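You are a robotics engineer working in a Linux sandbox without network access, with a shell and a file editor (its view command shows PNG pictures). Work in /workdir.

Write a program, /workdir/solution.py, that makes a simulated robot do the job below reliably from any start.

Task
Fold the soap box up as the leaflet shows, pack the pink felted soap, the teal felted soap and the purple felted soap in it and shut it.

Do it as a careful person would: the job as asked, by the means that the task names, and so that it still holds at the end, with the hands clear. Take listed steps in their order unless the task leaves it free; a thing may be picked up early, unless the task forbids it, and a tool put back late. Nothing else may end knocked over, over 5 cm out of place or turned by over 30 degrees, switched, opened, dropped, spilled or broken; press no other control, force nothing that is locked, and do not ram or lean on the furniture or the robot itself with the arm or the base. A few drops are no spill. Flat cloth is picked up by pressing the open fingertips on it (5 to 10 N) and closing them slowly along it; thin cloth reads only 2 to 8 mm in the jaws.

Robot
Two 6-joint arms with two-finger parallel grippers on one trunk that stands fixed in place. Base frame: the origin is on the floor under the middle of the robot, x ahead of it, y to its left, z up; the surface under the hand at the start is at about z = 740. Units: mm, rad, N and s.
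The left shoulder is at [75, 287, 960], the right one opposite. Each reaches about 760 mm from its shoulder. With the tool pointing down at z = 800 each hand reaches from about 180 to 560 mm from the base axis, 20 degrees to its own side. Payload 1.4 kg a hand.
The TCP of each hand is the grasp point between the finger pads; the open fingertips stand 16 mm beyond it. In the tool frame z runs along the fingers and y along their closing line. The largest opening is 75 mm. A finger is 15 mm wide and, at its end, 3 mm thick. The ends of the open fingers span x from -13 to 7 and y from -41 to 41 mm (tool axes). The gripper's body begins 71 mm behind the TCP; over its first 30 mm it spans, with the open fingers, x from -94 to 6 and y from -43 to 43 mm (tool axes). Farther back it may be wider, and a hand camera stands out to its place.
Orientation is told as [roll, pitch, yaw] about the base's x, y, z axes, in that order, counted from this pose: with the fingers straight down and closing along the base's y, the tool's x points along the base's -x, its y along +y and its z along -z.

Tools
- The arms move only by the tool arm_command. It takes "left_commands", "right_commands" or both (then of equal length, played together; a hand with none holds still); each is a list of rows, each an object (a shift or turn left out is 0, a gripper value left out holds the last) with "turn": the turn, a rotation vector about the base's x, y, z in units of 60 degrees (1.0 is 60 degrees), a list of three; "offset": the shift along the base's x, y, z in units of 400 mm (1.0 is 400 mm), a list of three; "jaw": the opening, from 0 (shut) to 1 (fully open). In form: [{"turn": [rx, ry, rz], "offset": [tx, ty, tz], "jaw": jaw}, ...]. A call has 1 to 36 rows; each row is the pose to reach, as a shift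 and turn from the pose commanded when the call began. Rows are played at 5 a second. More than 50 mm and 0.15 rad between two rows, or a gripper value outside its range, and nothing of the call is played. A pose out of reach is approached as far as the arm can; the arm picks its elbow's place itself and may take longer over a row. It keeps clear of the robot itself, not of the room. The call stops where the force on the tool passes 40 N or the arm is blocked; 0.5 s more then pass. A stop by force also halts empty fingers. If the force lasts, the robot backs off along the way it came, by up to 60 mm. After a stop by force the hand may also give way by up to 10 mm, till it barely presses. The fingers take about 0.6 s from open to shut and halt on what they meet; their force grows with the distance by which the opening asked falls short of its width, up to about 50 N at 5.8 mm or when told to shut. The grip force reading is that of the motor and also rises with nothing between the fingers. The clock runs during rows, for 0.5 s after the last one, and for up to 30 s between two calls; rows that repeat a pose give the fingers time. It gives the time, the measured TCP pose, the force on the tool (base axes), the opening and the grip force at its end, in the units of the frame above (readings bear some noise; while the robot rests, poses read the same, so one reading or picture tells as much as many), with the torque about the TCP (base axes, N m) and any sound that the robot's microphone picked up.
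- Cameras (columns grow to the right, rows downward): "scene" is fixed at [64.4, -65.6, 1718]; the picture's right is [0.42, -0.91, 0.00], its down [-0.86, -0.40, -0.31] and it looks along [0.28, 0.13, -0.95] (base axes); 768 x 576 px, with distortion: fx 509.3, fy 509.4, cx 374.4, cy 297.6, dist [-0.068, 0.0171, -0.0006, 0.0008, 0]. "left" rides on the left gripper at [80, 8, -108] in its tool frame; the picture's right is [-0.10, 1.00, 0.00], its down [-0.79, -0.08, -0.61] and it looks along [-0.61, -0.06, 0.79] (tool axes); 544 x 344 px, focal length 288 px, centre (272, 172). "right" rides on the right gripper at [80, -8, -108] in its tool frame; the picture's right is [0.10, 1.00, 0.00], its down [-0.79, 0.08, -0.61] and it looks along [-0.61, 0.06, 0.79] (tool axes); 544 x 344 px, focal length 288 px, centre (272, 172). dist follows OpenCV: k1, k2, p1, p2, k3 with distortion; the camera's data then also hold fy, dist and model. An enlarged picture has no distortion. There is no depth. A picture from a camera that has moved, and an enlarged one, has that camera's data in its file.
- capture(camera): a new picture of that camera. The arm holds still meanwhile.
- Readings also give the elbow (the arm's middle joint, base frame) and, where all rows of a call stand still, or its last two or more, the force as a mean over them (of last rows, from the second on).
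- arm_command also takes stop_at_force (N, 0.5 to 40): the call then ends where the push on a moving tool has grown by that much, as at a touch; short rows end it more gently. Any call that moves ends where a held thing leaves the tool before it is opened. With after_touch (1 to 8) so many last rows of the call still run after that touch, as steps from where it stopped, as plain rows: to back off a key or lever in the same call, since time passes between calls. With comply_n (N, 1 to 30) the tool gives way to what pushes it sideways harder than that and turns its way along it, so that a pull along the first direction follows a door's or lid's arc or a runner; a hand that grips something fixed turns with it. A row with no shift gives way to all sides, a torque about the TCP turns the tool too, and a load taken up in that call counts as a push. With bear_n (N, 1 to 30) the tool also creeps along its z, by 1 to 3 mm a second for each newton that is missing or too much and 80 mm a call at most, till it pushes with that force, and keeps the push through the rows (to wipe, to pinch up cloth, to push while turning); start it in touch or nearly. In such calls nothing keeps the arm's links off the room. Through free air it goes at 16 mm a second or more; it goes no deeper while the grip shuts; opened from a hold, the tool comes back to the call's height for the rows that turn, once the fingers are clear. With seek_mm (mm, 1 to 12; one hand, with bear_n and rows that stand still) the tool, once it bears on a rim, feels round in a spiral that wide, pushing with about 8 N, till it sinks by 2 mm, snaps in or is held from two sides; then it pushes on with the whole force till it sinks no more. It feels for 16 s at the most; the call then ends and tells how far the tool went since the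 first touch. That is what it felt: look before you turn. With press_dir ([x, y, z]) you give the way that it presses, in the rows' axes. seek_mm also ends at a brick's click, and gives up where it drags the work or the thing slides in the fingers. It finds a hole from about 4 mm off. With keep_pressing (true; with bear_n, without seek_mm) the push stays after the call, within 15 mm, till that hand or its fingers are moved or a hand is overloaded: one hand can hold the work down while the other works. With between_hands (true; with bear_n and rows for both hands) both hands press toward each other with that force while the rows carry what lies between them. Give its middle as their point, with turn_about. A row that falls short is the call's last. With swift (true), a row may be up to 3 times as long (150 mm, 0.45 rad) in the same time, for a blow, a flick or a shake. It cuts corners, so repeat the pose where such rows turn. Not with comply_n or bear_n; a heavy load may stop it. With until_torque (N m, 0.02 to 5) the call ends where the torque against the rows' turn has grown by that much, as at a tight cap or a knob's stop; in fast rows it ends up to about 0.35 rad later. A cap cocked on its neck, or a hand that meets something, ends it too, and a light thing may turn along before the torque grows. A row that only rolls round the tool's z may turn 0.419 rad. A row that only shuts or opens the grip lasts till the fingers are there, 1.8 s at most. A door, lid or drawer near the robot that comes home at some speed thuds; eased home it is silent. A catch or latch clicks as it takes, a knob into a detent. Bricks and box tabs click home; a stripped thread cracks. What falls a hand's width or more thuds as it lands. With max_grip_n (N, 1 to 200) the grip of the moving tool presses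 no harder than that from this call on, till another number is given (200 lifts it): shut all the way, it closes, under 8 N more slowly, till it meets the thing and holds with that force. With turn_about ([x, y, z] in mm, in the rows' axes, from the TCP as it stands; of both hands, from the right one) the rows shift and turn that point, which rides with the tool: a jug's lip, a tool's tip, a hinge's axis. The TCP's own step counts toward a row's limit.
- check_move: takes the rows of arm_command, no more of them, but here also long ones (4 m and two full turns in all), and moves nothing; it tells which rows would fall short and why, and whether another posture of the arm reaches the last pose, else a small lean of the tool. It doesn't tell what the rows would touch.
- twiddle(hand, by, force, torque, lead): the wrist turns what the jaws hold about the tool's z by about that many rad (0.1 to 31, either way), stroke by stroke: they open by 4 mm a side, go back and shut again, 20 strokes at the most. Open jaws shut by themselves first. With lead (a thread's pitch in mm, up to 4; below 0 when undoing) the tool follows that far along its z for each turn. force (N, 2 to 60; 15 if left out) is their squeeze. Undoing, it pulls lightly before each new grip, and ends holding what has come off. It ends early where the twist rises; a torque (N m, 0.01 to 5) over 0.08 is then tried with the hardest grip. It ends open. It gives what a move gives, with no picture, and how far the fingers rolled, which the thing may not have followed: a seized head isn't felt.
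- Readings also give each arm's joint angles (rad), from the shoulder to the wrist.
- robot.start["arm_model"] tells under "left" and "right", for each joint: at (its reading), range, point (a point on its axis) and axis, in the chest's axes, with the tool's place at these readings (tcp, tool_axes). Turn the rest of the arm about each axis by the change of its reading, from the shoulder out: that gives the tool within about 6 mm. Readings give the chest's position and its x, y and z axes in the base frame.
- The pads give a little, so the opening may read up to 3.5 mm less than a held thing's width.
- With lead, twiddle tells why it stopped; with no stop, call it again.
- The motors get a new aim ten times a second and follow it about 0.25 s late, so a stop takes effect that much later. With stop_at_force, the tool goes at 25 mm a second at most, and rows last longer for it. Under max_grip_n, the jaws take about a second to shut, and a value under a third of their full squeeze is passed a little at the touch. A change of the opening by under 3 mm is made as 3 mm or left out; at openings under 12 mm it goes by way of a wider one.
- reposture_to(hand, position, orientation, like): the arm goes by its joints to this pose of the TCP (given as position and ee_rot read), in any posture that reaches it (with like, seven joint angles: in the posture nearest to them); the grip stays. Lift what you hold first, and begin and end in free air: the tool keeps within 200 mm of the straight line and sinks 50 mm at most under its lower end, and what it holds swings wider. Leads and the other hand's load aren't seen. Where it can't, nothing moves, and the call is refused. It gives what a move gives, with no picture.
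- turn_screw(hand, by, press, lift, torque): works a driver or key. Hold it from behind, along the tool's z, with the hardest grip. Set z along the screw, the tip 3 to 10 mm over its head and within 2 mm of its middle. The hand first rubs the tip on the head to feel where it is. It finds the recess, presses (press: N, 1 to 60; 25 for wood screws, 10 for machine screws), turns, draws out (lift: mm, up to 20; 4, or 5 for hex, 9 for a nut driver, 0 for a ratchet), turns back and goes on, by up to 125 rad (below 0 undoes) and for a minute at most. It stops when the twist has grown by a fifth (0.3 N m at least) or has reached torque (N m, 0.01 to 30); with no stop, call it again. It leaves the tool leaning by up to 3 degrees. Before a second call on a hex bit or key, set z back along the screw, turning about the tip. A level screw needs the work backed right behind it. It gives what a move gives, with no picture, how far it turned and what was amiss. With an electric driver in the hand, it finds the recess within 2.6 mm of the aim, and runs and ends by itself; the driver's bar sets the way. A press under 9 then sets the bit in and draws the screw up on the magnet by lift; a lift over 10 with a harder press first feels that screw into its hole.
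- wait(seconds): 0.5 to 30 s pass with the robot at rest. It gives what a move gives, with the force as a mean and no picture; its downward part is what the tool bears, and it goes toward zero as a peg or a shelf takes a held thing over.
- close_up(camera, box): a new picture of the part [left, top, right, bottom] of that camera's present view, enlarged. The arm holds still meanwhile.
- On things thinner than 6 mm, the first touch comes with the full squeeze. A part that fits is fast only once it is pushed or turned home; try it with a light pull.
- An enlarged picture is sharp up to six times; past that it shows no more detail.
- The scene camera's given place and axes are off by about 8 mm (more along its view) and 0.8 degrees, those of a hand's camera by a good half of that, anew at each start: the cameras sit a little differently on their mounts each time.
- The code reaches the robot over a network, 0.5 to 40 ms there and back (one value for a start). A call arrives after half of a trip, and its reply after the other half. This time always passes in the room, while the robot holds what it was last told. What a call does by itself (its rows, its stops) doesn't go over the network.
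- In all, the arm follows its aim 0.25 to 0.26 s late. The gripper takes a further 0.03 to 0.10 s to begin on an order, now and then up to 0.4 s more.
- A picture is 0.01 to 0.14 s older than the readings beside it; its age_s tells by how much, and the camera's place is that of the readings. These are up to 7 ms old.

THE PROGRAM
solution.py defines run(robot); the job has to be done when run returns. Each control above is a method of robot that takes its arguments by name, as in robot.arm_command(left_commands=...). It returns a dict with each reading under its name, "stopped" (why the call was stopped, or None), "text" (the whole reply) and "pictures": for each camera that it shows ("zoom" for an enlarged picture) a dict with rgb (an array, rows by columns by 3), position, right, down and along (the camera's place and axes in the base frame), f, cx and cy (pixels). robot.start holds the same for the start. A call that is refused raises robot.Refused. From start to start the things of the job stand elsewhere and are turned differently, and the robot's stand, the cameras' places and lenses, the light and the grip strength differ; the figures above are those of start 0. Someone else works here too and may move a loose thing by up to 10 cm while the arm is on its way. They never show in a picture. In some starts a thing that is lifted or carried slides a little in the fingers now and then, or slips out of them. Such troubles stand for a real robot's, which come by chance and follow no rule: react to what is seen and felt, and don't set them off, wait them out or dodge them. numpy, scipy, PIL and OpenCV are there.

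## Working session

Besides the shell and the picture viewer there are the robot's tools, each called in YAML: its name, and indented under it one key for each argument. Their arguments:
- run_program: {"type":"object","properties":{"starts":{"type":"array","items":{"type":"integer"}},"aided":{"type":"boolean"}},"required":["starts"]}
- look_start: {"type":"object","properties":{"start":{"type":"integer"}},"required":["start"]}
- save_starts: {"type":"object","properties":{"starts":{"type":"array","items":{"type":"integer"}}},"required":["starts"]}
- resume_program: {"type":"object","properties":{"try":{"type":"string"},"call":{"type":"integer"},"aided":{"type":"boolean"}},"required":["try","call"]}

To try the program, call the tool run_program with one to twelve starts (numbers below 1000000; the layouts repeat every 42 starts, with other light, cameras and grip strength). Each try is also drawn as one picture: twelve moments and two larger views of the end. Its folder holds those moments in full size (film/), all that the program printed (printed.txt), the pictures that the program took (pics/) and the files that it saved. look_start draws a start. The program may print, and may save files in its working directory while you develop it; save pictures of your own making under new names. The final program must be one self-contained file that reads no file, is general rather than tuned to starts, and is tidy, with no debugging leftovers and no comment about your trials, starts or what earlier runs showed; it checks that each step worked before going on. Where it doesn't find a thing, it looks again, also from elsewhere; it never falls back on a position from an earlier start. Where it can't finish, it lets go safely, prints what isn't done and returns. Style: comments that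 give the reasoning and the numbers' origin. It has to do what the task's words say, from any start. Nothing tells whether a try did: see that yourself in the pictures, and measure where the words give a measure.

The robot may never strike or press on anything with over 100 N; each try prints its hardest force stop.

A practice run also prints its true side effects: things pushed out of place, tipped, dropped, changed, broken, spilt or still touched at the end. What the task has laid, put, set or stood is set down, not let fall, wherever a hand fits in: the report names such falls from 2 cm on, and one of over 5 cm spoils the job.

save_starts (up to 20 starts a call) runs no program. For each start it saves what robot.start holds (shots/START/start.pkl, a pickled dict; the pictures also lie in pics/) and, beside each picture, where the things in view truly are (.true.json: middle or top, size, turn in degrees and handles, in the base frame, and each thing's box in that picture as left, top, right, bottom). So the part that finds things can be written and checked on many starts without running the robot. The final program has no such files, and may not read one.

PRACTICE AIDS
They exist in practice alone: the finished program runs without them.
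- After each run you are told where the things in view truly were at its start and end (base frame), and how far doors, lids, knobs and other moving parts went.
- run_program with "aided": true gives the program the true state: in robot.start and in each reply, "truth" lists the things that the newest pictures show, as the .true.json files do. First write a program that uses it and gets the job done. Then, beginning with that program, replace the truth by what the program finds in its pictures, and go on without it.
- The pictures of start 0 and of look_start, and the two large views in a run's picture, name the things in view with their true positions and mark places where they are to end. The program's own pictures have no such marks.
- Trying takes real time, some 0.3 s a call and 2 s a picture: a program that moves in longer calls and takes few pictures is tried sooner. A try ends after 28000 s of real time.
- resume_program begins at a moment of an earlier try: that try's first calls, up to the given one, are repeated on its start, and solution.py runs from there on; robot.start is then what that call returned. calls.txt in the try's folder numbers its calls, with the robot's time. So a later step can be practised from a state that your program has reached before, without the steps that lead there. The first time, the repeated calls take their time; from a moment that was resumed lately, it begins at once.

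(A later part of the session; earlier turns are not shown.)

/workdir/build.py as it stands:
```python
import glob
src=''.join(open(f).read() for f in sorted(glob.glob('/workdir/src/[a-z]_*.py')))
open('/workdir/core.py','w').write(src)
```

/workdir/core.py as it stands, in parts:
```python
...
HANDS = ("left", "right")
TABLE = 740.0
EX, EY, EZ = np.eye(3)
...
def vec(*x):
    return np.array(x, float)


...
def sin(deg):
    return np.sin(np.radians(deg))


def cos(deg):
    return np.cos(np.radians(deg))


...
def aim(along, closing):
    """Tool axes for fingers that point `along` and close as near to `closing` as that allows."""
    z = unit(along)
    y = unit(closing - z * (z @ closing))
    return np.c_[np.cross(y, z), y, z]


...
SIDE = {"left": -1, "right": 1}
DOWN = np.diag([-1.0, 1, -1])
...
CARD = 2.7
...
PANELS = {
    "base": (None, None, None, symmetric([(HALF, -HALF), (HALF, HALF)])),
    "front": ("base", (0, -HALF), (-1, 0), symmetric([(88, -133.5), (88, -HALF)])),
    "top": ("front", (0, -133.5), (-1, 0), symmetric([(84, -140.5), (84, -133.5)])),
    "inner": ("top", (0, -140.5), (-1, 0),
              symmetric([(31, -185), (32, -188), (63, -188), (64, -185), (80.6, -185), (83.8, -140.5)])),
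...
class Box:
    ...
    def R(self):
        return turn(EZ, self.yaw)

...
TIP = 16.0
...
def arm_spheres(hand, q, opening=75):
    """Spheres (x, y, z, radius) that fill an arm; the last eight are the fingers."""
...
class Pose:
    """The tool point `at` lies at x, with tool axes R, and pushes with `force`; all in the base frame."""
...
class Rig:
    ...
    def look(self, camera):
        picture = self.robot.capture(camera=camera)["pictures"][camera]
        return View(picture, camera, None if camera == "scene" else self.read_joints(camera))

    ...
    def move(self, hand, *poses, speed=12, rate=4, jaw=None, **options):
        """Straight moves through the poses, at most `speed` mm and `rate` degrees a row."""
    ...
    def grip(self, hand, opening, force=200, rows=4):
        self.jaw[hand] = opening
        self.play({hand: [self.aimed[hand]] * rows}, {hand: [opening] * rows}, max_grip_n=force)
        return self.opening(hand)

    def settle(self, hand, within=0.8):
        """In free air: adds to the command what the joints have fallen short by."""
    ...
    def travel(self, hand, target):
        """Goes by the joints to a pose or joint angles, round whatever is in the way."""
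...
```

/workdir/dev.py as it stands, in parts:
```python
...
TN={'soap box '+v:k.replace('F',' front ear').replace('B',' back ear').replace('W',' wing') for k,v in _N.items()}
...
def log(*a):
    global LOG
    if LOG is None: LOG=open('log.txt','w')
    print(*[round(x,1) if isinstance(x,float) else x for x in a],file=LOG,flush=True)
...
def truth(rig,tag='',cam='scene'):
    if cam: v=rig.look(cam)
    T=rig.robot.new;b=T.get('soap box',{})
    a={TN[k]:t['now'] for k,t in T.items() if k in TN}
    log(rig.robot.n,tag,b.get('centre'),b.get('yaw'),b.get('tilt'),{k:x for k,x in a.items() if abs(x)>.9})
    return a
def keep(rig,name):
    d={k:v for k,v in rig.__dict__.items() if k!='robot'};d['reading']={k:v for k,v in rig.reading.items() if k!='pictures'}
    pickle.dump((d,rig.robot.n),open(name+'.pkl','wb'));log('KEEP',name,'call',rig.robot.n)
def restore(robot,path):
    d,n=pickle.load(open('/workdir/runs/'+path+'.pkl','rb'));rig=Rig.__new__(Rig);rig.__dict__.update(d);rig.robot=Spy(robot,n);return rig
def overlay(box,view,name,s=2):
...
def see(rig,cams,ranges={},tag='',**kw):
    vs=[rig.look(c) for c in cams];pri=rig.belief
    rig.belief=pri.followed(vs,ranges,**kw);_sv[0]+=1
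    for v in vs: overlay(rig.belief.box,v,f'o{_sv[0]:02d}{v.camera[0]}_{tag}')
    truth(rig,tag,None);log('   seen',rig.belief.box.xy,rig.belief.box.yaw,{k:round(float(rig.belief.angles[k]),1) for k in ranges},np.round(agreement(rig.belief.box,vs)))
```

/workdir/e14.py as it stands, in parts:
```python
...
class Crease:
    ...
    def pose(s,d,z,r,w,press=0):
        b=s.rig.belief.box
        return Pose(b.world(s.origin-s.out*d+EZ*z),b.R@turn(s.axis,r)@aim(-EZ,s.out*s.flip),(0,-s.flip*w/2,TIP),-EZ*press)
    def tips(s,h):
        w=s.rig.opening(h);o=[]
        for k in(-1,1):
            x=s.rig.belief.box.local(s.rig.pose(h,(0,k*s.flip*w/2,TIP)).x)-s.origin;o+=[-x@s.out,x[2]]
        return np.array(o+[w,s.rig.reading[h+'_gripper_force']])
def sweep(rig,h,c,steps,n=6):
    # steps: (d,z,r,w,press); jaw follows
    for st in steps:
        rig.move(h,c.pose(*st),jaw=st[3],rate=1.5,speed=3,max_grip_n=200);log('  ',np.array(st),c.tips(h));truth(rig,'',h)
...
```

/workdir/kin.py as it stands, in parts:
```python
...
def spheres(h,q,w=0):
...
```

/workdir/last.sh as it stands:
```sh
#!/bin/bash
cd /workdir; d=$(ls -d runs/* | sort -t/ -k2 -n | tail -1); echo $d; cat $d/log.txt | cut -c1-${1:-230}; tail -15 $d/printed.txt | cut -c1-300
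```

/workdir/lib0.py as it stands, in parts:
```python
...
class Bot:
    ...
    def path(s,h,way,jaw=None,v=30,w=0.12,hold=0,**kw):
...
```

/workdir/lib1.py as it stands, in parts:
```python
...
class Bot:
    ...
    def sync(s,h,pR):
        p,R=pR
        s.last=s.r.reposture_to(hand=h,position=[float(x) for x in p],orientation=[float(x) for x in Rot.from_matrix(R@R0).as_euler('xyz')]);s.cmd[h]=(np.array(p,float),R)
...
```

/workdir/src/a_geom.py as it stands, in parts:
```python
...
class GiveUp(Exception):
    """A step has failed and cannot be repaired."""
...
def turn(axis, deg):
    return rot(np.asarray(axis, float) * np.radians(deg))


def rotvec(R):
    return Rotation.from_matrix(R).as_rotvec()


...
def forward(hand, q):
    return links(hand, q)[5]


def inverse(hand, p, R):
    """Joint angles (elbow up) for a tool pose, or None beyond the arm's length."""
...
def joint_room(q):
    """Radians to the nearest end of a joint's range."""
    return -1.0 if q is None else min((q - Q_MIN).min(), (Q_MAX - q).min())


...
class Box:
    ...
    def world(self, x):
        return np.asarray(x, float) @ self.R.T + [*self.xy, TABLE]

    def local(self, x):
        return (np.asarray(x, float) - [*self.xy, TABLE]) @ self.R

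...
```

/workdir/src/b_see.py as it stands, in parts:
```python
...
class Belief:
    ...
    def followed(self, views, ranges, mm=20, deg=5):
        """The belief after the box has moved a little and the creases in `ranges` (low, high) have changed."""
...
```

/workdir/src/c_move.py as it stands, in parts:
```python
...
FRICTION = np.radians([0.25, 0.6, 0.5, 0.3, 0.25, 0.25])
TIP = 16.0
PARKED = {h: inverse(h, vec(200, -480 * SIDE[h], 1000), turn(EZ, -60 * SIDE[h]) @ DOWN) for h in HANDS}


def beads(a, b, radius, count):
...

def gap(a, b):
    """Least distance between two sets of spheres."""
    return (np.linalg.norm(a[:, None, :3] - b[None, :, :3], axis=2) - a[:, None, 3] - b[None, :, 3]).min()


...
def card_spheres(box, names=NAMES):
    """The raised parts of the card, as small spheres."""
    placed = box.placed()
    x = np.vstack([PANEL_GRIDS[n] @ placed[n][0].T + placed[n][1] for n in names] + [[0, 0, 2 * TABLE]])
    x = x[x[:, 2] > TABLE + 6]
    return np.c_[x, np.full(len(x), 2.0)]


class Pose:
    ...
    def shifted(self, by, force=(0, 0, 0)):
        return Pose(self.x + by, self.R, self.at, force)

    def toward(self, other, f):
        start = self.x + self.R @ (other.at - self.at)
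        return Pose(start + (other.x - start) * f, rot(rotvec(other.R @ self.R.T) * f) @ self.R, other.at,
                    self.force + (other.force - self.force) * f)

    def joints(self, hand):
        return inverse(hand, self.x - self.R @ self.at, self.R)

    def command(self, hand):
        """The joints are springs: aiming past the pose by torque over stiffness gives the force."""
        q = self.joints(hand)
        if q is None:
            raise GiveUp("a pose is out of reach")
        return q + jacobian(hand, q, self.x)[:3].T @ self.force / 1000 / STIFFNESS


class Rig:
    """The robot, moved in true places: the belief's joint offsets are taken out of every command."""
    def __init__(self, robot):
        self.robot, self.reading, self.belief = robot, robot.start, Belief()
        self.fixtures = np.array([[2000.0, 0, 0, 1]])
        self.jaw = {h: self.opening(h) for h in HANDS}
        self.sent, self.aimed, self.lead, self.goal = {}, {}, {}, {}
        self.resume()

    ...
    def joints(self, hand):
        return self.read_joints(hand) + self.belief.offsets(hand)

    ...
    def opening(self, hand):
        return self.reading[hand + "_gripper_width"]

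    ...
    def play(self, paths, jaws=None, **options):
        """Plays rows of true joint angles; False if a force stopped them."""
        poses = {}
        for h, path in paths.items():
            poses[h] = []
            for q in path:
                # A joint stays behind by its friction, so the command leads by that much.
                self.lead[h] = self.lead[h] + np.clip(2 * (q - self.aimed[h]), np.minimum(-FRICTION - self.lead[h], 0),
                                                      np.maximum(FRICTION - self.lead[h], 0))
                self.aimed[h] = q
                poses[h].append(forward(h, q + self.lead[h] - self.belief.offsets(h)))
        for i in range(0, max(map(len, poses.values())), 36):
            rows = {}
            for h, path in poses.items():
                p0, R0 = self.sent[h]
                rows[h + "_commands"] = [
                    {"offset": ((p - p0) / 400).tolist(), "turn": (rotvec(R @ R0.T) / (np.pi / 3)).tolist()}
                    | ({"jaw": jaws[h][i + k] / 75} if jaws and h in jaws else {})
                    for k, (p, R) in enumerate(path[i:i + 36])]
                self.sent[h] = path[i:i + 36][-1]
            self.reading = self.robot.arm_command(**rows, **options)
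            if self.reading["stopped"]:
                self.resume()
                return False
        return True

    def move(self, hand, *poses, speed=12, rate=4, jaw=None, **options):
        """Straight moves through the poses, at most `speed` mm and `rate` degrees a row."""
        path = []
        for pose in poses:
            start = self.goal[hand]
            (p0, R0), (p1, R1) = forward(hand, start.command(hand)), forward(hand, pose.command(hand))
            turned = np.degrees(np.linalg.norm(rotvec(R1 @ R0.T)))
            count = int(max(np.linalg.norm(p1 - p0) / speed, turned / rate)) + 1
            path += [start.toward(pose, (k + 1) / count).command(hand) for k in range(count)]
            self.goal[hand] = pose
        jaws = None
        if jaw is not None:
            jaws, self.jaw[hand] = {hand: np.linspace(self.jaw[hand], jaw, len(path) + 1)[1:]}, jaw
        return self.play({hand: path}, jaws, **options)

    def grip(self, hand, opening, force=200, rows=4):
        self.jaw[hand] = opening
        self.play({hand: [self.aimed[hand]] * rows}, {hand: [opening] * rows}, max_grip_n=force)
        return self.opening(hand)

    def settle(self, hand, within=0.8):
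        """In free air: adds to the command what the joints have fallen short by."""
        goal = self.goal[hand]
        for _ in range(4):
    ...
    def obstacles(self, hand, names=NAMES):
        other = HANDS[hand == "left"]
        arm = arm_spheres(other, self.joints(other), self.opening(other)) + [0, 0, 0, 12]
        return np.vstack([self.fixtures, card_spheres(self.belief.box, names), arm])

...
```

```bash
cd /workdir && ./last.sh
```

```text
runs/026_start25
18 hover [388.0, 188.0, 741.0] -5.0 0 {}
   seen [392.4 189.5] -4.9 {} [172. 272.]
pressed [ 20.5  -0.4 -53.6  -3.4  74.2   0. ]
clamp [ 16.   -0.5 -48.5  -3.3  64.6  10.1]
rolled [ 23.   -5.5 -10.8  26.6  46.6   0. ]
28  [388.0, 188.0, 741.0] -6.0 0 {'far': 2.8}
rolled [ 23.   -5.5 -10.8  26.6  46.6   0. ]
30  [388.0, 188.0, 741.0] -6.0 0 {'far': 2.8}
34 after [380.0, 190.0, 742.0] -7.0 0 {'far': 2.8}
   seen [384.3 191.6] -6.0 {'far': 2.1} [138. 265.]
36 hover [380.0, 190.0, 742.0] -7.0 0 {'far': 2.8}
   seen [383.4 189.6] -6.4 {} [123. 272.]
  TEXT 43 ["left hand out of reach, approached as far as the arm can: row 9 (row 9: the arm would meet the robot's body; short by 8.0 mm and 0.035 rad)"]
pressed [ 15.4   0.4 -58.8  -1.3  74.2   0.1]
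clamp [ 11.5   0.  -55.   -1.5  66.5  10.5]
rolled [ 15.5   1.7 -20.2  36.4  49.8   0.1]
46  [380.0, 190.0, 741.0] -6.0 0 {'far': 2.8}
rolled [ 15.5   1.7 -20.2  36.4  49.8   0.1]
48  [380.0, 190.0, 741.0] -6.0 0 {'far': 2.8}
52 after [385.0, 191.0, 742.0] -6.0 0 {'far': 2.8}
   seen [388.5 190.3] -5.7 {'near': -0.5} [152. 273.]
far wing -1 [np.float64(0.57), np.float64(0.91)]
55 hover [385.0, 191.0, 742.0] -6.0 0 {'far': 2.8}
   seen [388.4 194.8] -5.7 {} [116. 137.]
pressed [ 26.6   0.5 -47.4  -4.3  74.1   0.1]
clamp [ 13.4  -1.3 -44.6  -3.9  58.   14.3]
rolled [18.2 -1.5 -9.2 17.  33.1  0.1]
65  [387.0, 191.0, 742.0] -6.0 0 {'far wing': 21.0, 'far': 2.8}
rolled [18.2 -1.5 -9.2 17.  33.1  0.1]
67  [387.0, 191.0, 742.0] -6.0 0 {'far wing': 21.0, 'far': 2.8}
71 after [377.0, 189.0, 742.0] -5.0 0 {'far wing': 21.0, 'far': 2.8}
   seen [380.2 193.9] -4.6 {'far wing': 20.2} [109. 128.]
near wing 1 [np.float64(0.81), np.float64(0.19)]
73 hover [377.0, 189.0, 742.0] -5.0 0 {'far wing': 21.0, 'far': 2.8}
   seen [380.3 195.8] -4.3 {} [121. 145.]
pressed [ 25.1  -1.2 -49.9  -1.4  75.    0. ]
clamp [ 24.5  -0.8 -44.6  -1.5  69.1  14.2]
rolled [ 28.5   1.4 -14.1  31.2  52.    0.1]
83  [377.0, 190.0, 742.0] -5.0 0 {'far wing': 21.0, 'far': 2.8}
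rolled [ 28.5   1.4 -14.1  31.2  52.    0.1]
85  [377.0, 190.0, 742.0] -5.0 0 {'far wing': 21.0, 'far': 2.8}
89 after [377.0, 190.0, 742.0] -5.0 0 {'far wing': 21.0, 'far': 2.8}
   seen [379.6 196.5] -4.4 {'near wing': -1.0} [120. 143.]
flap 1 [np.float64(0.73), np.float64(0.9)]
91 hover [377.0, 190.0, 742.0] -5.0 0 {'far wing': 21.0, 'far': 2.8}
   seen [379.3 194.8] -4.8 {} [132. 193.]
pressed [ 30.1  -0.6 -44.7  -2.2  74.8   0. ]
clamp [ 28.2  -0.5 -41.3  -2.1  69.5  14.2]
rolled [ 25.5   0.7 -16.9  29.1  51.1   1.5]
101  [377.0, 190.0, 742.0] -5.0 0 {'flap': 55.3, 'far wing': 21.0, 'far': 2.8}
rolled [ 25.5   0.7 -16.9  29.1  51.1   1.5]
103  [377.0, 190.0, 742.0] -5.0 0 {'flap': 55.3, 'far wing': 21.0, 'far': 2.8}
107 after [377.0, 186.0, 742.0] -5.0 0 {'flap': 28.0, 'far wing': 21.0, 'far': 2.8}
   seen [379.3 193.2] -4.8 {'flap': 31.6} [130. 192.]
```

```bash
cd /workdir && cat > e16.py <<'E'
import sys;sys.path.insert(0,'/workdir')
from dev import *
from e14 import Crease
def ang(rig,h,n):
    rig.look(h);return {TN[k]:t['now'] for k,t in rig.robot.new.items() if k in TN}.get(n)
def trial(rig,h,c,F,G,tilt,share):
    d=69-c.width
    def P(z,r,w,f,sh):
        p=c.pose(d,z,r,w,f);at=vec(0,c.flip*w*(sh-.5),TIP);return Pose(p.x+p.R@(at-p.at),p.R,at,p.force)
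    rig.move(h,c.pose(d,9,tilt,75),speed=8,jaw=75);rig.settle(h)
    rig.move(h,P(1.5,tilt,75,0,share),P(1.5,tilt,75,4,share),P(1.5,tilt,75,F,share),speed=3);a=c.tips(h)
    w=rig.grip(h,0,force=G,rows=10);b=c.tips(h)
    rig.move(h,P(1.5,8,w,F,0),rate=1.5,speed=6,max_grip_n=G);e=c.tips(h);a1=ang(rig,h,c.name)
    rig.robot.wait(seconds=5);a2=ang(rig,h,c.name)
    log(c.name,F,G,tilt,share,'|',a[:4],b,e,'|',a1,a2)
    rig.move(h,P(2,0,w,5,0),rate=3,speed=10);rig.move(h,P(9,0,w,0,0),jaw=75)
def run(robot):
    rig=restore(robot,'019_start25/cal');h='left'
    for nm,al,fl in(('far',0,1),('near wing',225,1),('near',0,-1)):
        c=Crease(rig,nm,al,fl)
        for F,G,tilt,share in((20,15,-3,0),(20,15,-6,0),(20,15,-3,.3),(20,20,-3,.3),(20,10,-3,.15),(14,12,-3,.3)):
            rig.travel(h,c.pose(69-c.width,60,-3,75));rig.belief=rig.belief.followed([rig.look(h)],{nm:(0,9)})
            trial(rig,h,c,F,G,tilt,share)
E
cp e16.py solution.py
```

```text
(no output)
```

resume_program:
  try: "019_start25"
  call: 16
  aided: true

```text
start 25: the program ran to its end; ended at 562 s after 263 calls; force stops 0; side effects: none; picture: runs/027_start25/film.png
truly, at the start (base frame, mm): soap box middle [388.0, 188.0, 741.0], turned -5.0 degrees; pink felted soap middle [485.0, -131.0, 755.0], turned -97.0 degrees; soap box inside top [388.0, 190.0, 743.0], turned -5.0 degrees; teal felted soap middle [569.0, -140.0, 755.0], turned -97.0 degrees; purple felted soap middle [654.0, -150.0, 755.0], turned -97.0 degrees; soap box left front ear middle [268.0, 87.0, 741.0], turned to -0.0 degrees (shut 90.0, open 0.0); soap box left side middle [278.0, 199.0, 741.0], turned to 0.0 degrees (shut 90.0, open 0.0); soap box front wall middle [377.0, 79.0,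 741.0], turned to -0.0 degrees (shut 90.0, open 0.0); soap box wall top middle [375.0, 52.0, 741.0], turned to -0.0 degrees (shut 90.0, open 0.0); soap box inner wall middle [372.0, 26.0, 741.0], turned to 0.0 degrees (shut 90.0, open 0.0); soap box left back ear middle [289.0, 308.0, 741.0], turned to 0.0 degrees (shut 90.0, open 0.0); soap box right front ear middle [487.0, 66.0, 741.0], turned to -0.0 degrees (shut 90.0, open 0.0); soap box back wall middle [398.0, 298.0, 741.0], turned to -0.0 degrees (shut 90.0, open 0.0); soap box right side middle [497.0, 178.0, 741.0], turned to 0.0 degrees (shut 90.0, open 0.0); soap box right back ear middle [508.0, 287.0, 741.0], turned to 0.0 degrees (shut 90.0, open 0.0); soap box left lid wing middle [309.0, 415.0, 741.0], turned to 0.0 degrees (shut 90.0, open 0.0)
truly, at the end (base frame, mm): soap box middle [476.0, 183.0, 742.0], turned 0.0 degrees; pink felted soap middle [485.0, -131.0, 755.0], turned -97.0 degrees; soap box inside top [476.0, 184.0, 743.0], turned 0.0 degrees; teal felted soap middle [569.0, -140.0, 755.0], turned -97.0 degrees; purple felted soap middle [654.0, -150.0, 755.0], turned -97.0 degrees; soap box left side middle [365.0, 183.0, 743.0], turned to 2.6 degrees (shut 90.0, open 0.0); soap box left back ear middle [366.0, 292.0, 743.0], turned to 0.3 degrees (shut 90.0, open 0.0); soap box left front ear middle [366.0, 70.0, 743.0], turned to 0.3 degrees (shut 90.0, open 0.0); soap box back wall middle [476.0, 293.0, 742.0], turned to -0.0 degrees (shut 90.0, open 0.0); soap box front wall middle [475.0, 72.0, 742.0], turned to 0.0 degrees (shut 90.0, open 0.0); soap box wall top middle [475.0, 45.0, 742.0], turned to -0.0 degrees (shut 90.0, open 0.0); soap box left lid wing middle [376.0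, 401.0, 747.0], turned to 18.6 degrees (shut 90.0, open 0.0); soap box inner wall middle [475.0, 19.0, 742.0], turned to 0.0 degrees (shut 90.0, open 0.0); soap box right side middle [585.0, 183.0, 745.0], turned to 7.5 degrees (shut 90.0, open 0.0); soap box lid middle [476.0, 398.0, 741.0], turned to 0.0 degrees (shut 90.0, open 0.0); soap box right back ear middle [585.0, 292.0, 745.0], turned to -0.0 degrees (shut 90.0, open 0.0)
truly, parts that move: soap box left front ear turns from 90 (shut) to 0 (open) degrees: -0 at the start, -0 to 0.3 on the way, 0.3 at the end; soap box left side turns from 90 (shut) to 0 (open) degrees: 0 at the start, 0 to 16.1 on the way, 2.6 at the end; soap box front wall turns from 90 (shut) to 0 (open) degrees: -0 at the start, -0 to 0.2 on the way, 0 at the end; soap box wall top turns from 90 (shut) to 0 (open) degrees: -0 at the start, -0 to -0 on the way, -0 at the end; soap box inner wall turns from 90 (shut) to 0 (open) degrees: 0 at the start, 0 to 0 on the way, 0 at the end; soap box left back ear turns from 90 (shut) to 0 (open) degrees: 0 at the start, 0 to 0.3 on the way, 0.3 at the end; soap box right front ear turns from 90 (shut) to 0 (open) degrees: -0 at the start, -0.1 to -0 on the way, -0.1 at the end; soap box back wall turns from 90 (shut) to 0 (open) degrees: -0 at the start, -0.1 to 0.1 on the way, -0 at the end
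```

```bash
cd /workdir && ./last.sh
```

```text
runs/027_start25
far 20 15 -3 0 | [ 24.1   1.3 -50.1  -2.9] [ 14.1  -0.  -47.9  -2.6  62.1  12.5] [ 14.7   1.1 -44.6  11.   60.1  10.3] | 16.1 16.1
far 20 15 -6 0 | [ 20.6   3.1 -53.1  -3.8] [ -4.5  -0.6 -48.9  -3.   44.5   9.3] [ -0.2   0.8 -43.   10.5  43.9  13.7] | 18.3 18.4
far 20 15 -3 0.3 | [ 22.    0.2 -52.   -3.4] [ 14.   -0.1 -47.6  -2.8  61.6  14.1] [ 13.9   0.9 -44.7  11.   59.5   9.8] | 23.6 23.6
far 20 20 -3 0.3 | [ 20.9  -0.  -53.5  -3.3] [ 13.9  -0.6 -47.9  -3.3  61.9  16.6] [ 11.1   0.8 -44.3  10.6  56.2   6.7] | 23.5 15.5
far 20 10 -3 0.1 | [ 23.6   0.3 -50.7  -3.4] [ 15.7   0.1 -47.7  -2.5  63.4  11.6] [ 15.5   0.5 -43.6   9.9  59.8   9.4] | 23.8 23.8
far 14 12 -3 0.3 | [ 21.6   1.4 -52.8  -2. ] [ 14.    0.1 -46.9  -2.7  61.    9.6] [  3.5   2.1 -39.4  10.   43.6  15.2] | 13.9 13.9
near wing 20 15 -3 0 | [ 26.5  -0.6 -47.6  -2.2] [ 21.   -0.6 -46.1  -1.9  67.2   9.7] [ 24.9   0.5 -40.3  10.9  66.   11.6] | 18.5 18.5
near wing 20 15 -6 0 | [ 25.2   1.7 -48.9  -2.5] [  6.4  -0.8 -46.4  -2.5  52.8  10. ] [ 10.8   0.6 -39.9  11.5  51.8  12.5] | 21.5 21.6
near wing 20 15 -3 0.3 | [ 26.1  -0.8 -48.4  -2.5] [ 20.9  -0.5 -44.1  -2.2  65.   13.7] [ 22.4   0.2 -39.8  10.6  63.   11.2] | 27.3 27.3
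near wing 20 20 -3 0.3 | [ 27.4  -0.7 -47.   -2.3] [ 22.7  -0.5 -44.2  -2.2  66.9  16.3] [ 23.2   0.2 -39.3  10.5  63.4  10.6] | 32.9 30.2
near wing 20 10 -3 0.1 | [ 25.   -1.4 -49.5  -2.8] [ 22.7  -0.3 -43.9  -2.1  66.6  12.3] [ 23.2   0.4 -38.5  10.4  62.5   9. ] | 34.5 34.5
near wing 14 12 -3 0.3 | [ 30.1   1.4 -44.3  -1.8] [ 18.7   0.3 -40.7  -1.7  59.4   8.9] [ 13.9   1.3 -35.4  10.6  50.2   7. ] | 37.3 36.8
  TEXT 197 ["left hand out of reach, approached as far as the arm can: row 12 (row 12: the arm would meet the robot's body; short by 3.0 mm and 0.017 rad)"]
near 20 15 -3 0 | [ 21.3   2.3 -52.8  -1. ] [  8.6   1.3 -49.9  -0.6  58.6  10.5] [  8.8   1.8 -45.9  11.7  55.6   9.8] | 16.1 16.1
  TEXT 212 ["left hand out of reach, approached as far as the arm can: row 21 (row 21: the arm would meet the robot's body; short by 6.0 mm and 0.017 rad)"]
near 20 15 -6 0 | [ 46.8  14.4 -25.7  -0.6] [ -4.    1.4 -19.8  -0.6  15.9  12.4] [2.7 1.5 2.7 1.5 0.  0.1] | 0.6 0.6
near 20 15 -3 0.3 | [65.3 16.3 -7.3 -0.2] [-3.6 -0.6 -4.4 -0.7  0.8  0.1] [-2.4 -1.3 -2.4 -1.3  0.  42.9] | 2.4 2.4
near 20 20 -3 0.3 | [65.3 16.1 -7.4 -0.3] [-6.  -0.8 -6.  -0.8  0.  43.8] [-3.3 -1.3 -3.3 -1.3  0.  43.2] | 2.8 2.8
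near 20 10 -3 0.1 | [ 61.6  14.7 -11.2  -0.6] [-10.3  -1.  -10.3  -1.    0.   43.8] [-6.4 -1.2 -6.4 -1.2  0.  43.1] | 2.8 2.8
near 14 12 -3 0.3 | [65.5 16.2 -6.6 -0.2] [-5.1 -0.6 -5.1 -0.6  0.   8.1] [ 1.6 -0.7  1.6 -0.7  0.   8.1] | 2.8 2.8
```

```bash
cd /workdir && cat > e17.py <<'E'
import sys,re;sys.path.insert(0,'/workdir')
from dev import *
def run(robot):
    rig=restore(robot,'019_start25/cal');out=[]
    rng=np.random.default_rng(0)
    for h in HANDS:
      p0,R0=rig.sent[h]
      for i in range(40):
        y=rng.uniform(-150,450)*-SIDE[h];z=rng.choice([720,750,800,860]);ro=rng.uniform(-100,100);t=rng.uniform(-30,20)
        R=turn(EY,t)@turn(EZ,ro)@DOWN
        ps=[vec(330,y,950)]+[vec(330-7*k,y,z) for k in range(35)]
        if joint_room(inverse(h,ps[1],R))<.05 or joint_room(inverse(h,ps[0],R))<.05: continue
        d=robot.check_move(**{h+'_commands':[{'offset':((p-p0)/400).tolist(),'turn':(rotvec(R@R0.T)/(np.pi/3)).tolist()} for p in ps]})
        m=re.search(r'row (\d+)[^\n]*',d['text'])
        if i<2: log(d['text'][:500])
        if not m: log('none');continue
        k=int(m.group(1))-1;q=inverse(h,ps[k],R)
        if q is None: continue
        s=arm_spheres(h,q)[13:];j=(s[:,0]-s[:,3]).argmin()
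        out.append((h,ps[k],R,q,m.group(0)));log(h,ps[k],round(ro),round(t),round(joint_room(q),2),s[j],round(s[j,0]-s[j,3]),'body' in d['text'][m.start():m.start()+200])
    pickle.dump(out,open('probe.pkl','wb'))
E
cp e17.py solution.py
```

```text
(no output)
```

resume_program:
  try: "019_start25"
  call: 16

```text
start 25: the program ran to its end; ended at 40 s after 55 calls; force stops 0; side effects: none; picture: runs/028_start25/film.png
truly, at the start (base frame, mm): soap box middle [388.0, 188.0, 741.0], turned -5.0 degrees; pink felted soap middle [485.0, -131.0, 755.0], turned -97.0 degrees; soap box inside top [388.0, 190.0, 743.0], turned -5.0 degrees; teal felted soap middle [569.0, -140.0, 755.0], turned -97.0 degrees; purple felted soap middle [654.0, -150.0, 755.0], turned -97.0 degrees; soap box left front ear middle [268.0, 87.0, 741.0], turned to -0.0 degrees (shut 90.0, open 0.0); soap box left side middle [278.0, 199.0, 741.0], turned to 0.0 degrees (shut 90.0, open 0.0); soap box front wall middle [377.0, 79.0, 741.0], turned to -0.0 degrees (shut 90.0, open 0.0); soap box wall top middle [375.0, 52.0, 741.0], turned to -0.0 degrees (shut 90.0, open 0.0); soap box inner wall middle [372.0, 26.0, 741.0], turned to 0.0 degrees (shut 90.0, open 0.0); soap box left back ear middle [289.0, 308.0, 741.0], turned to 0.0 degrees (shut 90.0, open 0.0); soap box right front ear middle [487.0, 66.0, 741.0], turned to -0.0 degrees (shut 90.0, open 0.0); soap box back wall middle [398.0, 298.0, 741.0], turned to -0.0 degrees (shut 90.0, open 0.0); soap box right side middle [497.0, 178.0, 741.0], turned to 0.0 degrees (shut 90.0, open 0.0); soap box right back ear middle [508.0, 287.0, 741.0], turned to 0.0 degrees (shut 90.0, open 0.0); soap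 box left lid wing middle [309.0, 415.0, 741.0], turned to 0.0 degrees (shut 90.0, open 0.0)
truly, at the end (base frame, mm): soap box middle [388.0, 188.0, 741.0], turned -5.0 degrees; pink felted soap middle [485.0, -131.0, 755.0], turned -97.0 degrees; soap box inside top [388.0, 190.0, 743.0], turned -5.0 degrees; teal felted soap middle [569.0, -140.0, 755.0], turned -97.0 degrees; purple felted soap middle [654.0, -150.0, 755.0], turned -97.0 degrees; soap box back wall middle [398.0, 298.0, 741.0], turned to -0.0 degrees (shut 90.0, open 0.0); soap box left back ear middle [289.0, 308.0, 741.0], turned to 0.0 degrees (shut 90.0, open 0.0); soap box left side middle [278.0, 199.0, 741.0], turned to 0.0 degrees (shut 90.0, open 0.0); soap box lid middle [408.0, 403.0, 741.0], turned to 0.0 degrees (shut 90.0, open 0.0); soap box right back ear middle [508.0, 287.0, 741.0], turned to 0.0 degrees (shut 90.0, open 0.0); soap box left lid wing middle [309.0, 415.0, 741.0], turned to 0.0 degrees (shut 90.0, open 0.0); soap box right side middle [497.0, 178.0, 741.0], turned to 0.0 degrees (shut 90.0, open 0.0); soap box front wall middle [377.0, 79.0, 741.0], turned to -0.0 degrees (shut 90.0, open 0.0); soap box left front ear middle [268.0, 87.0, 741.0], turned to -0.0 degrees (shut 90.0, open 0.0); soap box right lid wing middle [508.0, 396.0, 741.0], turned to 0.0 degrees (shut 90.0, open 0.0); soap box wall top middle [375.0, 52.0, 741.0], turned to -0.0 degrees (shut 90.0, open 0.0)
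truly, parts that move: soap box left front ear turns from 90 (shut) to 0 (open) degrees: -0 at the start, -0 to -0 on the way, -0 at the end; soap box left side turns from 90 (shut) to 0 (open) degrees: 0 at the start, 0 to 0 on the way, 0 at the end; soap box front wall turns from 90 (shut) to 0 (open) degrees: -0 at the start, -0 to -0 on the way, -0 at the end; soap box wall top turns from 90 (shut) to 0 (open) degrees: -0 at the start, -0 to -0 on the way, -0 at the end; soap box inner wall turns from 90 (shut) to 0 (open) degrees: 0 at the start, 0 to 0 on the way, 0 at the end; soap box left back ear turns from 90 (shut) to 0 (open) degrees: 0 at the start, 0 to 0 on the way, 0 at the end; soap box right front ear turns from 90 (shut) to 0 (open) degrees: -0 at the start, -0 to -0 on the way, -0 at the end; soap box back wall turns from 90 (shut) to 0 (open) degrees: -0 at the start, -0 to -0 on the way, -0 at the end
```

```bash
cd /workdir && ./last.sh 330
```

```text
runs/028_start25
left hand would fall short: row 14, 15, 16, 17, 18, 19, 20, 21, 22, 23, 24, 25, 26, 27, 28, 29, 30, 31, 32, 33, 34, 35, 36 (row 14: the arm would meet the robot's body; short by 9.0 mm and 0.0 rad; no clear posture reaches the last pose from here)
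left [246.  232.2 800. ] -92 -29 0.1 [ 145.9  207.5 1013.7   44. ] 102 True
left hand would fall short: row 1, 2, 3, 4, 5, 6, 7, 8, 9, 10, 11, 12, 13, 14, 15, 16, 17, 18, 19, 20, 21, 22, 23, 24, 25, 26, 27, 28, 29, 30, 31, 32, 33, 34, 35, 36 (row 1: joint 6 at its end (1 is at the shoulder); short by 98.0 mm and 2.513 rad; no clear posture reaches the last pose from here)
left [330. 338. 950.] 83 0 0.3 [ 284.8  356.  1012.3   19. ] 266 False
left [330.  287.7 950. ] 87 11 0.2 [ 295.6  302.2 1019.7   19. ] 277 False
left [330.  287.8 950. ] 73 -3 0.4 [ 285.1  313.4 1009.8   19. ] 266 False
left [295.   29.8 720. ] -15 -29 0.9 [163.3  61.5 784.9  22. ] 141 True
left [190.  261.3 860. ] 38 -11 0.4 [ 93.2 212.6 964.   22. ] 71 True
left [211.  -68.9 800. ] 44 -4 0.2 [ 133.3 -126.1  915.2   22. ] 111 True
left [288.   64.7 750. ] 14 -14 0.9 [172.6  50.2 845.   22. ] 151 True
left [183.  206.6 800. ] -22 15 0.6 [135.  247.3 936.4  22. ] 113 True
left [302.  -13.7 750. ] 25 -26 0.7 [173.1 -44.  821.   22. ] 151 True
left [197.  349.6 750. ] -52 14 0.5 [178.2 425.5 878.2  22. ] 156 True
left [204.  120.2 860. ] -54 -27 0.6 [107.4 197.6 945.1  22. ] 85 True
left [204.   92.7 860. ] -60 -25 0.8 [118.4 174.9 952.2  22. ] 96 True
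left [190.  198.2 860. ] 34 -20 0.3 [ 74.9 154.  945.8  22. ] 53 True
left [239.  415.3 750. ] -27 -25 0.2 [119.3 463.2 827.   22. ] 97 True
left [176.  149.9 860. ] -15 1 0.7 [ 93.2 180.9 981.5  22. ] 71 True
left [169.  447.1 800. ] -8 8 0.6 [ 98.3 467.5 930.9  22. ] 76 True
left [169.  148.5 860. ] 6 9 0.6 [ 99.2 147.2 993.   22. ] 77 True
left [295. 384. 750.] -4 -18 0.5 [172.5 398.2 835.7  22. ] 150 True
left [330.  331.1 950. ] 85 -17 0.6 [ 266.9  368.6 1181.6   44. ] 223 False
left [330.  173.4 950. ] 86 -28 0.2 [ 224.7  230.  1164.7   44. ] 181 False
left [302.  289.2 750. ] 23 -29 0.2 [169.  261.6 814.2  22. ] 147 True
left [239.  281.5 750. ] 52 -4 0.4 [167.9 216.  864.9  22. ] 146 True
left [204.  407.5 720. ] -87 12 0.2 [171.2 392.8 790.4  19. ] 152 True
left [260.  187.3 750. ] -48 -18 0.4 [171.7 259.8 847.6  22. ] 150 True
left [211.  382.9 720. ] -75 -16 -4.2 [159.4 334.2 954.8  44. ] 115 True
left [232.  201.7 720. ] 11 10 0.7 [165.4 192.6 854.4  22. ] 143 True
left [176.  186.3 750. ] -17 11 0.6 [116.7 220.9 883.6  22. ] 95 True
left [330.  225.9 950. ] 92 -12 0.3 [ 280.8  271.7 1185.2   44. ] 237 False
right hand would fall short: row 15, 16, 17, 18, 19, 20, 21, 22, 23, 24, 25, 26, 27, 28, 29, 30, 31, 32, 33, 34, 35, 36 (row 15: the arm would meet the robot's body; short by 8.0 mm and 0.0 rad; no clear posture reaches the last pose from here)
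right [ 239.  -181.6  720. ] 70 -23 0.3 [ 177.  -155.   950.9   44. ] 133 True
right hand would fall short: row 15, 16, 17, 18, 19, 20, 21, 22, 23, 24, 25, 26, 27, 28, 29, 30, 31, 32, 33, 34, 35, 36 (row 15: the arm would meet the robot's body; short by 10.0 mm and 0.0 rad; no clear posture reaches the last pose from here)
right [239.  -93.9 800. ] 82 -28 0.7 [ 160.8  -64.2 1022.4   44. ] 117 True
right [ 211.  -343.6  860. ] 66 -30 0.1 [ 108.3 -302.  1078.    44. ] 64 True
right [211.  -14.3 860. ] 89 -24 0.8 [ 143.1   21.9 1086.3   44. ] 99 True
right [ 232.  -368.9  800. ] -88 -11 0.3 [ 193.1 -405.9 1036.7   44. ] 149 True
right [ 218.  -107.9  750. ] 95 9 0.8 [173.6 -34.6 819.6  19. ] 155 True
right [ 204.  -337.4  750. ] 92 16 0.4 [ 173.6 -260.8  823.5   19. ] 155 True
right [ 232.  -298.9  800. ] 72 -18 0.2 [ 174.  -263.6 1033.4   44. ] 130 True
right [330.   65.3 720. ] 43 -22 1.0 [229.5  -1.9 809.2  22. ] 208 False
right [225.  -87.3 800. ] 82 -2 0.9 [177.6 -68.9 860.4  19. ] 159 True
right [ 176. -197.  800.] 5 -4 0.4 [  79.3 -213.1  913.8   22. ] 57 True
right [197.  -41.8 860. ] -62 4 0.0 [156.   34.3 982.8  22. ] 134 True
right [ 232.  -371.3  800. ] -1 -22 0.2 [ 103.8 -378.2  877.9   22. ] 82 True
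right [ 190.  -254.2  800. ] -36 6 0.4 [ 124.8 -207.3  926.9   22. ] 103 True
right [ 232.  -126.2  800. ] 58 -25 0.6 [ 143.5 -206.7  890.9   22. ] 122 True
right [ 204.  -197.3  800. ] -61 10 0.5 [ 175.3 -122.8  927.3   22. ] 153 True
right [ 190.  -330.6  860. ] -4 11 0.6 [ 123.5 -332.7  994.7   22. ] 101 True
right [ 211.  -211.7  860. ] 83 -27 0.3 [ 131.3 -184.1 1082.6   44. ] 87 True
right [ 218. -351.  800.] -24 -14 0.3 [ 106.3 -322.2  896.3   22. ] 84 True
right [ 176.  -446.4  750. ] -3 -9 0.4 [  68.3 -449.9  854.6   22. ] 46 True
right [ 197.  -376.5  860. ] -83 5 0.6 [ 157.5 -394.5  926.    19. ] 138 True
right [ 190.  -323.5  860. ] -36 10 0.6 [ 133.8 -277.7  991.5   22. ] 112 True
right [183.   14.8 860. ] -28 -9 0.4 [ 81.5  49.3 965.2  22. ] 60 True
right [ 309.  -174.8  800. ] -19 -30 0.4 [ 172.9 -153.7  860.    22. ] 151 True
right [ 239.  -296.6  720. ] 70 -23 -4.0 [ 161.5 -264.3  947.5   44. ] 117 True
right [ 218.  -272.3  750. ] 96 12 0.5 [ 176.5 -200.   822.4   19. ] 157 True
```

```bash
cd /workdir
python3 - <<'E'
s=open('src/c_move.py').read()
s=s.replace('''def gap(a, b):''','''def body_room(spheres):
    """Distance of wrist and hand from where the controller stops them before the robot's own body."""
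    s = spheres[13:]
    return (s[:, 0] - s[:, 3] - np.where(s[:, 2] - s[:, 3] < 880, 160, 135)).min()


def gap(a, b):''')
a=s.index('    def move(self');b=s.index('    def grip(self')
s=s[:a]+'''    def move(self, hand, *poses, speed=12, rate=4, jaw=None, **options):
        """Straight moves through the poses, at most `speed` mm and `rate` degrees a row.

        If the other hand holds the card down, it answers every level push with the opposite one.
        """
        steps = []
        for pose in poses:
            start = self.goal[hand]
            (p0, R0), (p1, R1) = forward(hand, start.command(hand)), forward(hand, pose.command(hand))
            turned = np.degrees(np.linalg.norm(rotvec(R1 @ R0.T)))
            count = int(max(np.linalg.norm(p1 - p0) / speed, turned / rate)) + 1
            steps += [start.toward(pose, (k + 1) / count) for k in range(count)]
            self.goal[hand] = pose
        paths, jaws = {hand: [step.command(hand) for step in steps]}, None
        if self.holder == OTHER[hand]:
            hold = self.goal[self.holder]
            paths[self.holder] = [hold.pushing(hold.force - step.force * [1, 1, 0] * ANSWER).command(self.holder)
                                  for step in steps]
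        if jaw is not None:
            jaws, self.jaw[hand] = {hand: np.linspace(self.jaw[hand], jaw, len(steps) + 1)[1:]}, jaw
        return self.play(paths, jaws, **options)

'''+s[b:]
s=s.replace('''    def toward(self''','''    def pushing(self, force):
        return Pose(self.x, self.R, self.at, force)

    def toward(self''')
s=s.replace("TIP = 16.0\n","TIP = 16.0\nANSWER = 0.7\nOTHER = dict(zip(HANDS, HANDS[::-1]))\n")
s=s.replace("        self.fixtures = np.array([[2000.0, 0, 0, 1]])\n","        self.fixtures, self.holder = np.array([[2000.0, 0, 0, 1]]), None\n")
s=s.replace('other = HANDS[hand == "left"]','other = OTHER[hand]')
s=s.replace('''            if self.reading["stopped"]:
''','''            if "out of reach" in self.reading["text"]:
                raise GiveUp("a row fell short")
            if self.reading["stopped"]:
''')
open('src/c_move.py','w').write(s)
s=open('dev.py').read()
s=s.replace("rig=Rig.__new__(Rig);","rig=Rig.__new__(Rig);rig.holder=None;")
open('dev.py','w').write(s)
E
cat > src/d_fold.py <<'E'


# ---------------------------------------------------------------- choosing the arms' places

def ease(hand, poses, obstacles, opening=75):
    """How well an arm can take these poses: the least of its margins, each scaled to millimetres."""
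    margins, shapes = [], []
    for pose in poses:
        q = pose.joints(hand)
        if joint_room(q) < 0.05:
            return -1000, None
        loaded = pose.command(hand)
        s = arm_spheres(hand, q, opening)
        # A straight elbow (its reading near zero) has neither reach nor stiffness to spare.
        margins += [200 * (min(joint_room(loaded), q[2] - 0.4) - 0.04), body_room(arm_spheres(hand, loaded, opening)),
                    (s[:-14, 2] - s[:-14, 3]).min() - TABLE, gap(s[:-14], obstacles)]
        shapes.append(s)
    return min(margins), np.vstack(shapes)


def holds(box, spots, press):
    """Ways to press on the flat card at these spots with both tips of a half-open hand."""
    for (u, v), yaw, lean, toward in itertools.product(spots, range(0, 360, 45), (0, 20), (1,)):
        R = box.R @ turn(EZ, yaw)
        for side in {lean, -lean}:
            yield Pose(box.world([u, v, CARD - 1]), R @ turn(EY, side) @ DOWN, (0, 0, TIP), -EZ * press)


class Hinge:
    """Places about a crease whose parent lies on the table: `out` from the crease and up."""

    def __init__(self, name, along, flip, lean=0):
        _, point, axis, outline = PANELS[name]
        self.name, self.flip, self.lean = name, flip, lean
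        self.axis = vec(*axis, 0)
        self.out = np.cross(EZ, self.axis)
        self.origin = vec(*point, 0) + abs(self.axis) * along
        self.width = ((np.array(outline) - point) @ self.out[:2]).max()

    def pose(self, box, out, up, tilt=0, inward=0, upward=0, opening=75):
        """The end of the outer finger's pad is there and pushes; with `tilt` the hand leans outward."""
        R = turn(self.axis, -tilt) @ turn(self.out, self.lean) @ aim(-EZ, self.out * self.flip)
        return Pose(box.world(self.origin + self.out * out + EZ * up), box.R @ R, (0, self.flip * opening / 2, TIP),
                    box.R @ (EZ * upward - self.out * inward))
E
python3 build.py
cat > e18.py <<'E'
import sys,time;sys.path.insert(0,'/workdir')
from dev import *
def tip(rig,h,c):
    w=rig.opening(h);x=rig.belief.box.local(rig.pose(h,(0,c.flip*w/2,TIP)).x)-c.origin;return vec(x@c.out,x[2])
def lift_path(c,box,a0,a1,N=11):
    P=[]
    for a in np.linspace(a0,a1,6):
        T=0 if a==a0 else min(2+a/12,5.5)*47/c.width
        P.append(c.pose(box,c.width*cos(a),c.width*sin(a)-c.width*sin(a0),4,N*cos(a)+T*sin(a),T*cos(a)-N*sin(a)-(1.5 if a==a0 else 0)))
    return P
def push_path(c,box,a0,a1):
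    P=[]
    for a in np.linspace(a0,a1,7):
        r=33;F=0 if a==a0 else (3+a/25)
        P.append(c.pose(box,r*cos(a)+1.4*sin(a),r*sin(a)+1.4-1.4*cos(a),6,F*sin(a),F*cos(a)))
    return P
def plan(rig,name,spots):
    box=rig.belief.box;ob=np.vstack([rig.fixtures,card_spheres(box)]);best=(-1e9,);t=time.time()
    H={h:[(p,)+ease(h,[p],ob,50) for p in holds(box,spots,24)] for h in HANDS}
    for h,along,flip in itertools.product(HANDS,(-50,0,50),(1,-1)):
        c=Hinge(name,along,flip);L=lift_path(c,box,0,65);Pp=push_path(c,box,40,135)
        e,S=ease(h,[L[0],L[3],Pp[3],Pp[6]],ob)
        if e<0: continue
        for p,e2,S2 in H[OTHER[h]]:
            if e2<0: continue
            off=abs((box.local(p.x)-c.origin)@c.axis)
            sc=min(e,e2,gap(S,S2)-15,30)-off/8-(1+p.R[2,2])*40
            if sc>best[0]: best=(sc,h,c,p,e,e2,gap(S,S2),off)
    log('plan',name,time.time()-t,best[0],best[1],best[2].origin,best[2].flip,box.local(best[3].x),best[3].R[:,2],best[4:]);return best[1:4]
def run(robot):
    rig=restore(robot,'019_start25/cal')
    for name,s in(('far',1),('near',-1)):
        h,c,hp=plan(rig,name,[(-s*u,v) for u in(20,50) for v in(-50,0,50)]);g=OTHER[h];B=lambda:rig.belief.box
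        rig.travel(g,hp.shifted(EZ*30));rig.grip(g,50,rows=1);rig.move(g,hp.shifted(EZ*6));rig.settle(g);rig.move(g,hp.pushing([0,0,-3]),hp,speed=5);rig.holder=g
        log('hold',B().local(rig.pose(g).x))
        rig.travel(h,c.pose(B(),52,60,4));see(rig,[h],tag='hover')
        rig.move(h,c.pose(B(),53,7,4),speed=8);rig.settle(h);log(tip(rig,h,c))
        rig.move(h,c.pose(B(),52,0,4,0,-1.5),speed=2);log(tip(rig,h,c))
        for p in lift_path(c,B(),0,65):
            rig.move(h,p,speed=4);log('  ',B().local(p.x)-c.origin,p.force,tip(rig,h,c),B().local(rig.pose(g).x));truth(rig,'',h)
        rig.move(h,c.pose(B(),45,36,4),speed=6);rig.move(h,c.pose(B(),52,60,4));see(rig,[h],{name:(0,70)},'lifted')
        a=B().angles[name]
        if a>25:
            rig.move(h,c.pose(B(),47*cos(a)+7,33*sin(a)-4,6))
            for p in push_path(c,B(),a+15,135):
                rig.move(h,p,speed=4);log('  ',B().local(p.x)-c.origin,p.force,tip(rig,h,c),B().local(rig.pose(g).x));truth(rig,'',h)
            rig.robot.wait(seconds=8)
            rig.move(h,c.pose(B(),0,34,6),c.pose(B(),18,34,6),c.pose(B(),52,70,4),speed=6);see(rig,[h],{name:(30,100)},'pushed')
        rig.holder=None;rig.move(g,hp.pushing([0,0,0]),hp.shifted(EZ*70));rig.travel(g,PARKED[g]);rig.travel(h,PARKED[h]);rig.grip(g,75,rows=1)
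        keep(rig,name)
E
cp e18.py solution.py
```

```text
(no output)
```

resume_program:
  try: "019_start25"
  call: 16
  aided: true

```text
start 25: the program crashed; ended at 47 s after 1 calls; force stops 0; side effects: none; picture: runs/029_start25/film.png
truly, at the start (base frame, mm): soap box middle [388.0, 188.0, 741.0], turned -5.0 degrees; pink felted soap middle [485.0, -131.0, 755.0], turned -97.0 degrees; soap box inside top [388.0, 190.0, 743.0], turned -5.0 degrees; teal felted soap middle [569.0, -140.0, 755.0], turned -97.0 degrees; purple felted soap middle [654.0, -150.0, 755.0], turned -97.0 degrees; soap box left front ear middle [268.0, 87.0, 741.0], turned to -0.0 degrees (shut 90.0, open 0.0); soap box left side middle [278.0, 199.0, 741.0], turned to 0.0 degrees (shut 90.0, open 0.0); soap box front wall middle [377.0, 79.0, 741.0], turned to -0.0 degrees (shut 90.0, open 0.0); soap box wall top middle [375.0, 52.0, 741.0], turned to -0.0 degrees (shut 90.0, open 0.0); soap box inner wall middle [372.0, 26.0, 741.0], turned to 0.0 degrees (shut 90.0, open 0.0); soap box left back ear middle [289.0, 308.0, 741.0], turned to 0.0 degrees (shut 90.0, open 0.0); soap box right front ear middle [487.0, 66.0, 741.0], turned to -0.0 degrees (shut 90.0, open 0.0); soap box back wall middle [398.0, 298.0, 741.0], turned to -0.0 degrees (shut 90.0, open 0.0); soap box right side middle [497.0, 178.0, 741.0], turned to 0.0 degrees (shut 90.0, open 0.0); soap box right back ear middle [508.0, 287.0, 741.0], turned to 0.0 degrees (shut 90.0, open 0.0); soap box left lid wing middle [309.0, 415.0, 741.0], turned to 0.0 degrees (shut 90.0, open 0.0)
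truly, at the end (base frame, mm): soap box middle [388.0, 188.0, 741.0], turned -5.0 degrees; pink felted soap middle [485.0, -131.0, 755.0], turned -97.0 degrees; soap box inside top [388.0, 190.0, 743.0], turned -5.0 degrees; teal felted soap middle [569.0, -140.0, 755.0], turned -97.0 degrees; purple felted soap middle [654.0, -150.0, 755.0], turned -97.0 degrees; soap box front wall middle [377.0, 79.0, 741.0], turned to -0.0 degrees (shut 90.0, open 0.0); soap box wall top middle [375.0, 52.0, 741.0], turned to -0.0 degrees (shut 90.0, open 0.0); soap box inner wall middle [372.0, 26.0, 741.0], turned to 0.0 degrees (shut 90.0, open 0.0); soap box right front ear middle [487.0, 66.0, 741.0], turned to -0.0 degrees (shut 90.0, open 0.0); soap box back wall middle [398.0, 298.0, 741.0], turned to -0.0 degrees (shut 90.0, open 0.0); soap box left front ear middle [268.0, 87.0, 741.0], turned to -0.0 degrees (shut 90.0, open 0.0); soap box left back ear middle [289.0, 308.0, 741.0], turned to 0.0 degrees (shut 90.0, open 0.0); soap box right side middle [497.0, 178.0, 741.0], turned to 0.0 degrees (shut 90.0, open 0.0); soap box left side middle [278.0, 199.0, 741.0], turned to 0.0 degrees (shut 90.0, open 0.0); soap box lid middle [408.0, 403.0, 741.0], turned to 0.0 degrees (shut 90.0, open 0.0); soap box right back ear middle [508.0, 287.0, 741.0], turned to 0.0 degrees (shut 90.0, open 0.0)
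truly, parts that move: soap box left front ear turns from 90 (shut) to 0 (open) degrees: -0 at the start, -0 to -0 on the way, -0 at the end; soap box left side turns from 90 (shut) to 0 (open) degrees: 0 at the start, 0 to 0 on the way, 0 at the end; soap box front wall turns from 90 (shut) to 0 (open) degrees: -0 at the start, -0 to -0 on the way, -0 at the end; soap box wall top turns from 90 (shut) to 0 (open) degrees: -0 at the start, -0 to -0 on the way, -0 at the end; soap box inner wall turns from 90 (shut) to 0 (open) degrees: 0 at the start, 0 to 0 on the way, 0 at the end; soap box left back ear turns from 90 (shut) to 0 (open) degrees: 0 at the start, 0 to 0 on the way, 0 at the end; soap box right front ear turns from 90 (shut) to 0 (open) degrees: -0 at the start, -0 to -0 on the way, -0 at the end; soap box back wall turns from 90 (shut) to 0 (open) degrees: -0 at the start, -0 to -0 on the way, -0 at the end
Traceback (most recent call last):
  File "solution.py", line 34, in run
    rig.travel(g,hp.shifted(EZ*30));rig.grip(g,50,rows=1);rig.move(g,hp.shifted(EZ*6));rig.settle(g);rig.move(g,hp.pushing([0,0,-3]),hp,speed=5);rig.holder=g
    ~~~~~~~~~~^^^^^^^^^^^^^^^^^^^^^
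  File "/workdir/core.py", line 776, in travel
    if not self.play({hand: path + [end]}):
           ~~~~~~~~~^^^^^^^^^^^^^^^^^^^^^^
  File "/workdir/core.py", line 674, in play
    raise GiveUp("a row fell short")
core.GiveUp: a row fell short
```

```bash
cd /workdir && ./last.sh
```

```text
runs/029_start25
plan far 0.2 -8.2 left [86.5  0.   0. ] -1 [-50.  -50.    1.7] [ 0.3 -0.  -0.9] (np.float64(5.302683249248091), np.float64(1.8787558563498123), np.float64(15.497198251423363), np.float64(50.0))
  TEXT 17 ['right hand out of reach, approached as far as the arm can: row 35 (row 35: the arm would meet the other arm; short by 19.0 mm and 0.07 rad)']
Traceback (most recent call last):
  File "solution.py", line 34, in run
    rig.travel(g,hp.shifted(EZ*30));rig.grip(g,50,rows=1);rig.move(g,hp.shifted(EZ*6));rig.settle(g);rig.move(g,hp.pushing([0,0,-3]),hp,speed=5);rig.holder=g
    ~~~~~~~~~~^^^^^^^^^^^^^^^^^^^^^
  File "/workdir/core.py", line 776, in travel
    if not self.play({hand: path + [end]}):
           ~~~~~~~~~^^^^^^^^^^^^^^^^^^^^^^
  File "/workdir/core.py", line 674, in play
    raise GiveUp("a row fell short")
core.GiveUp: a row fell short
```

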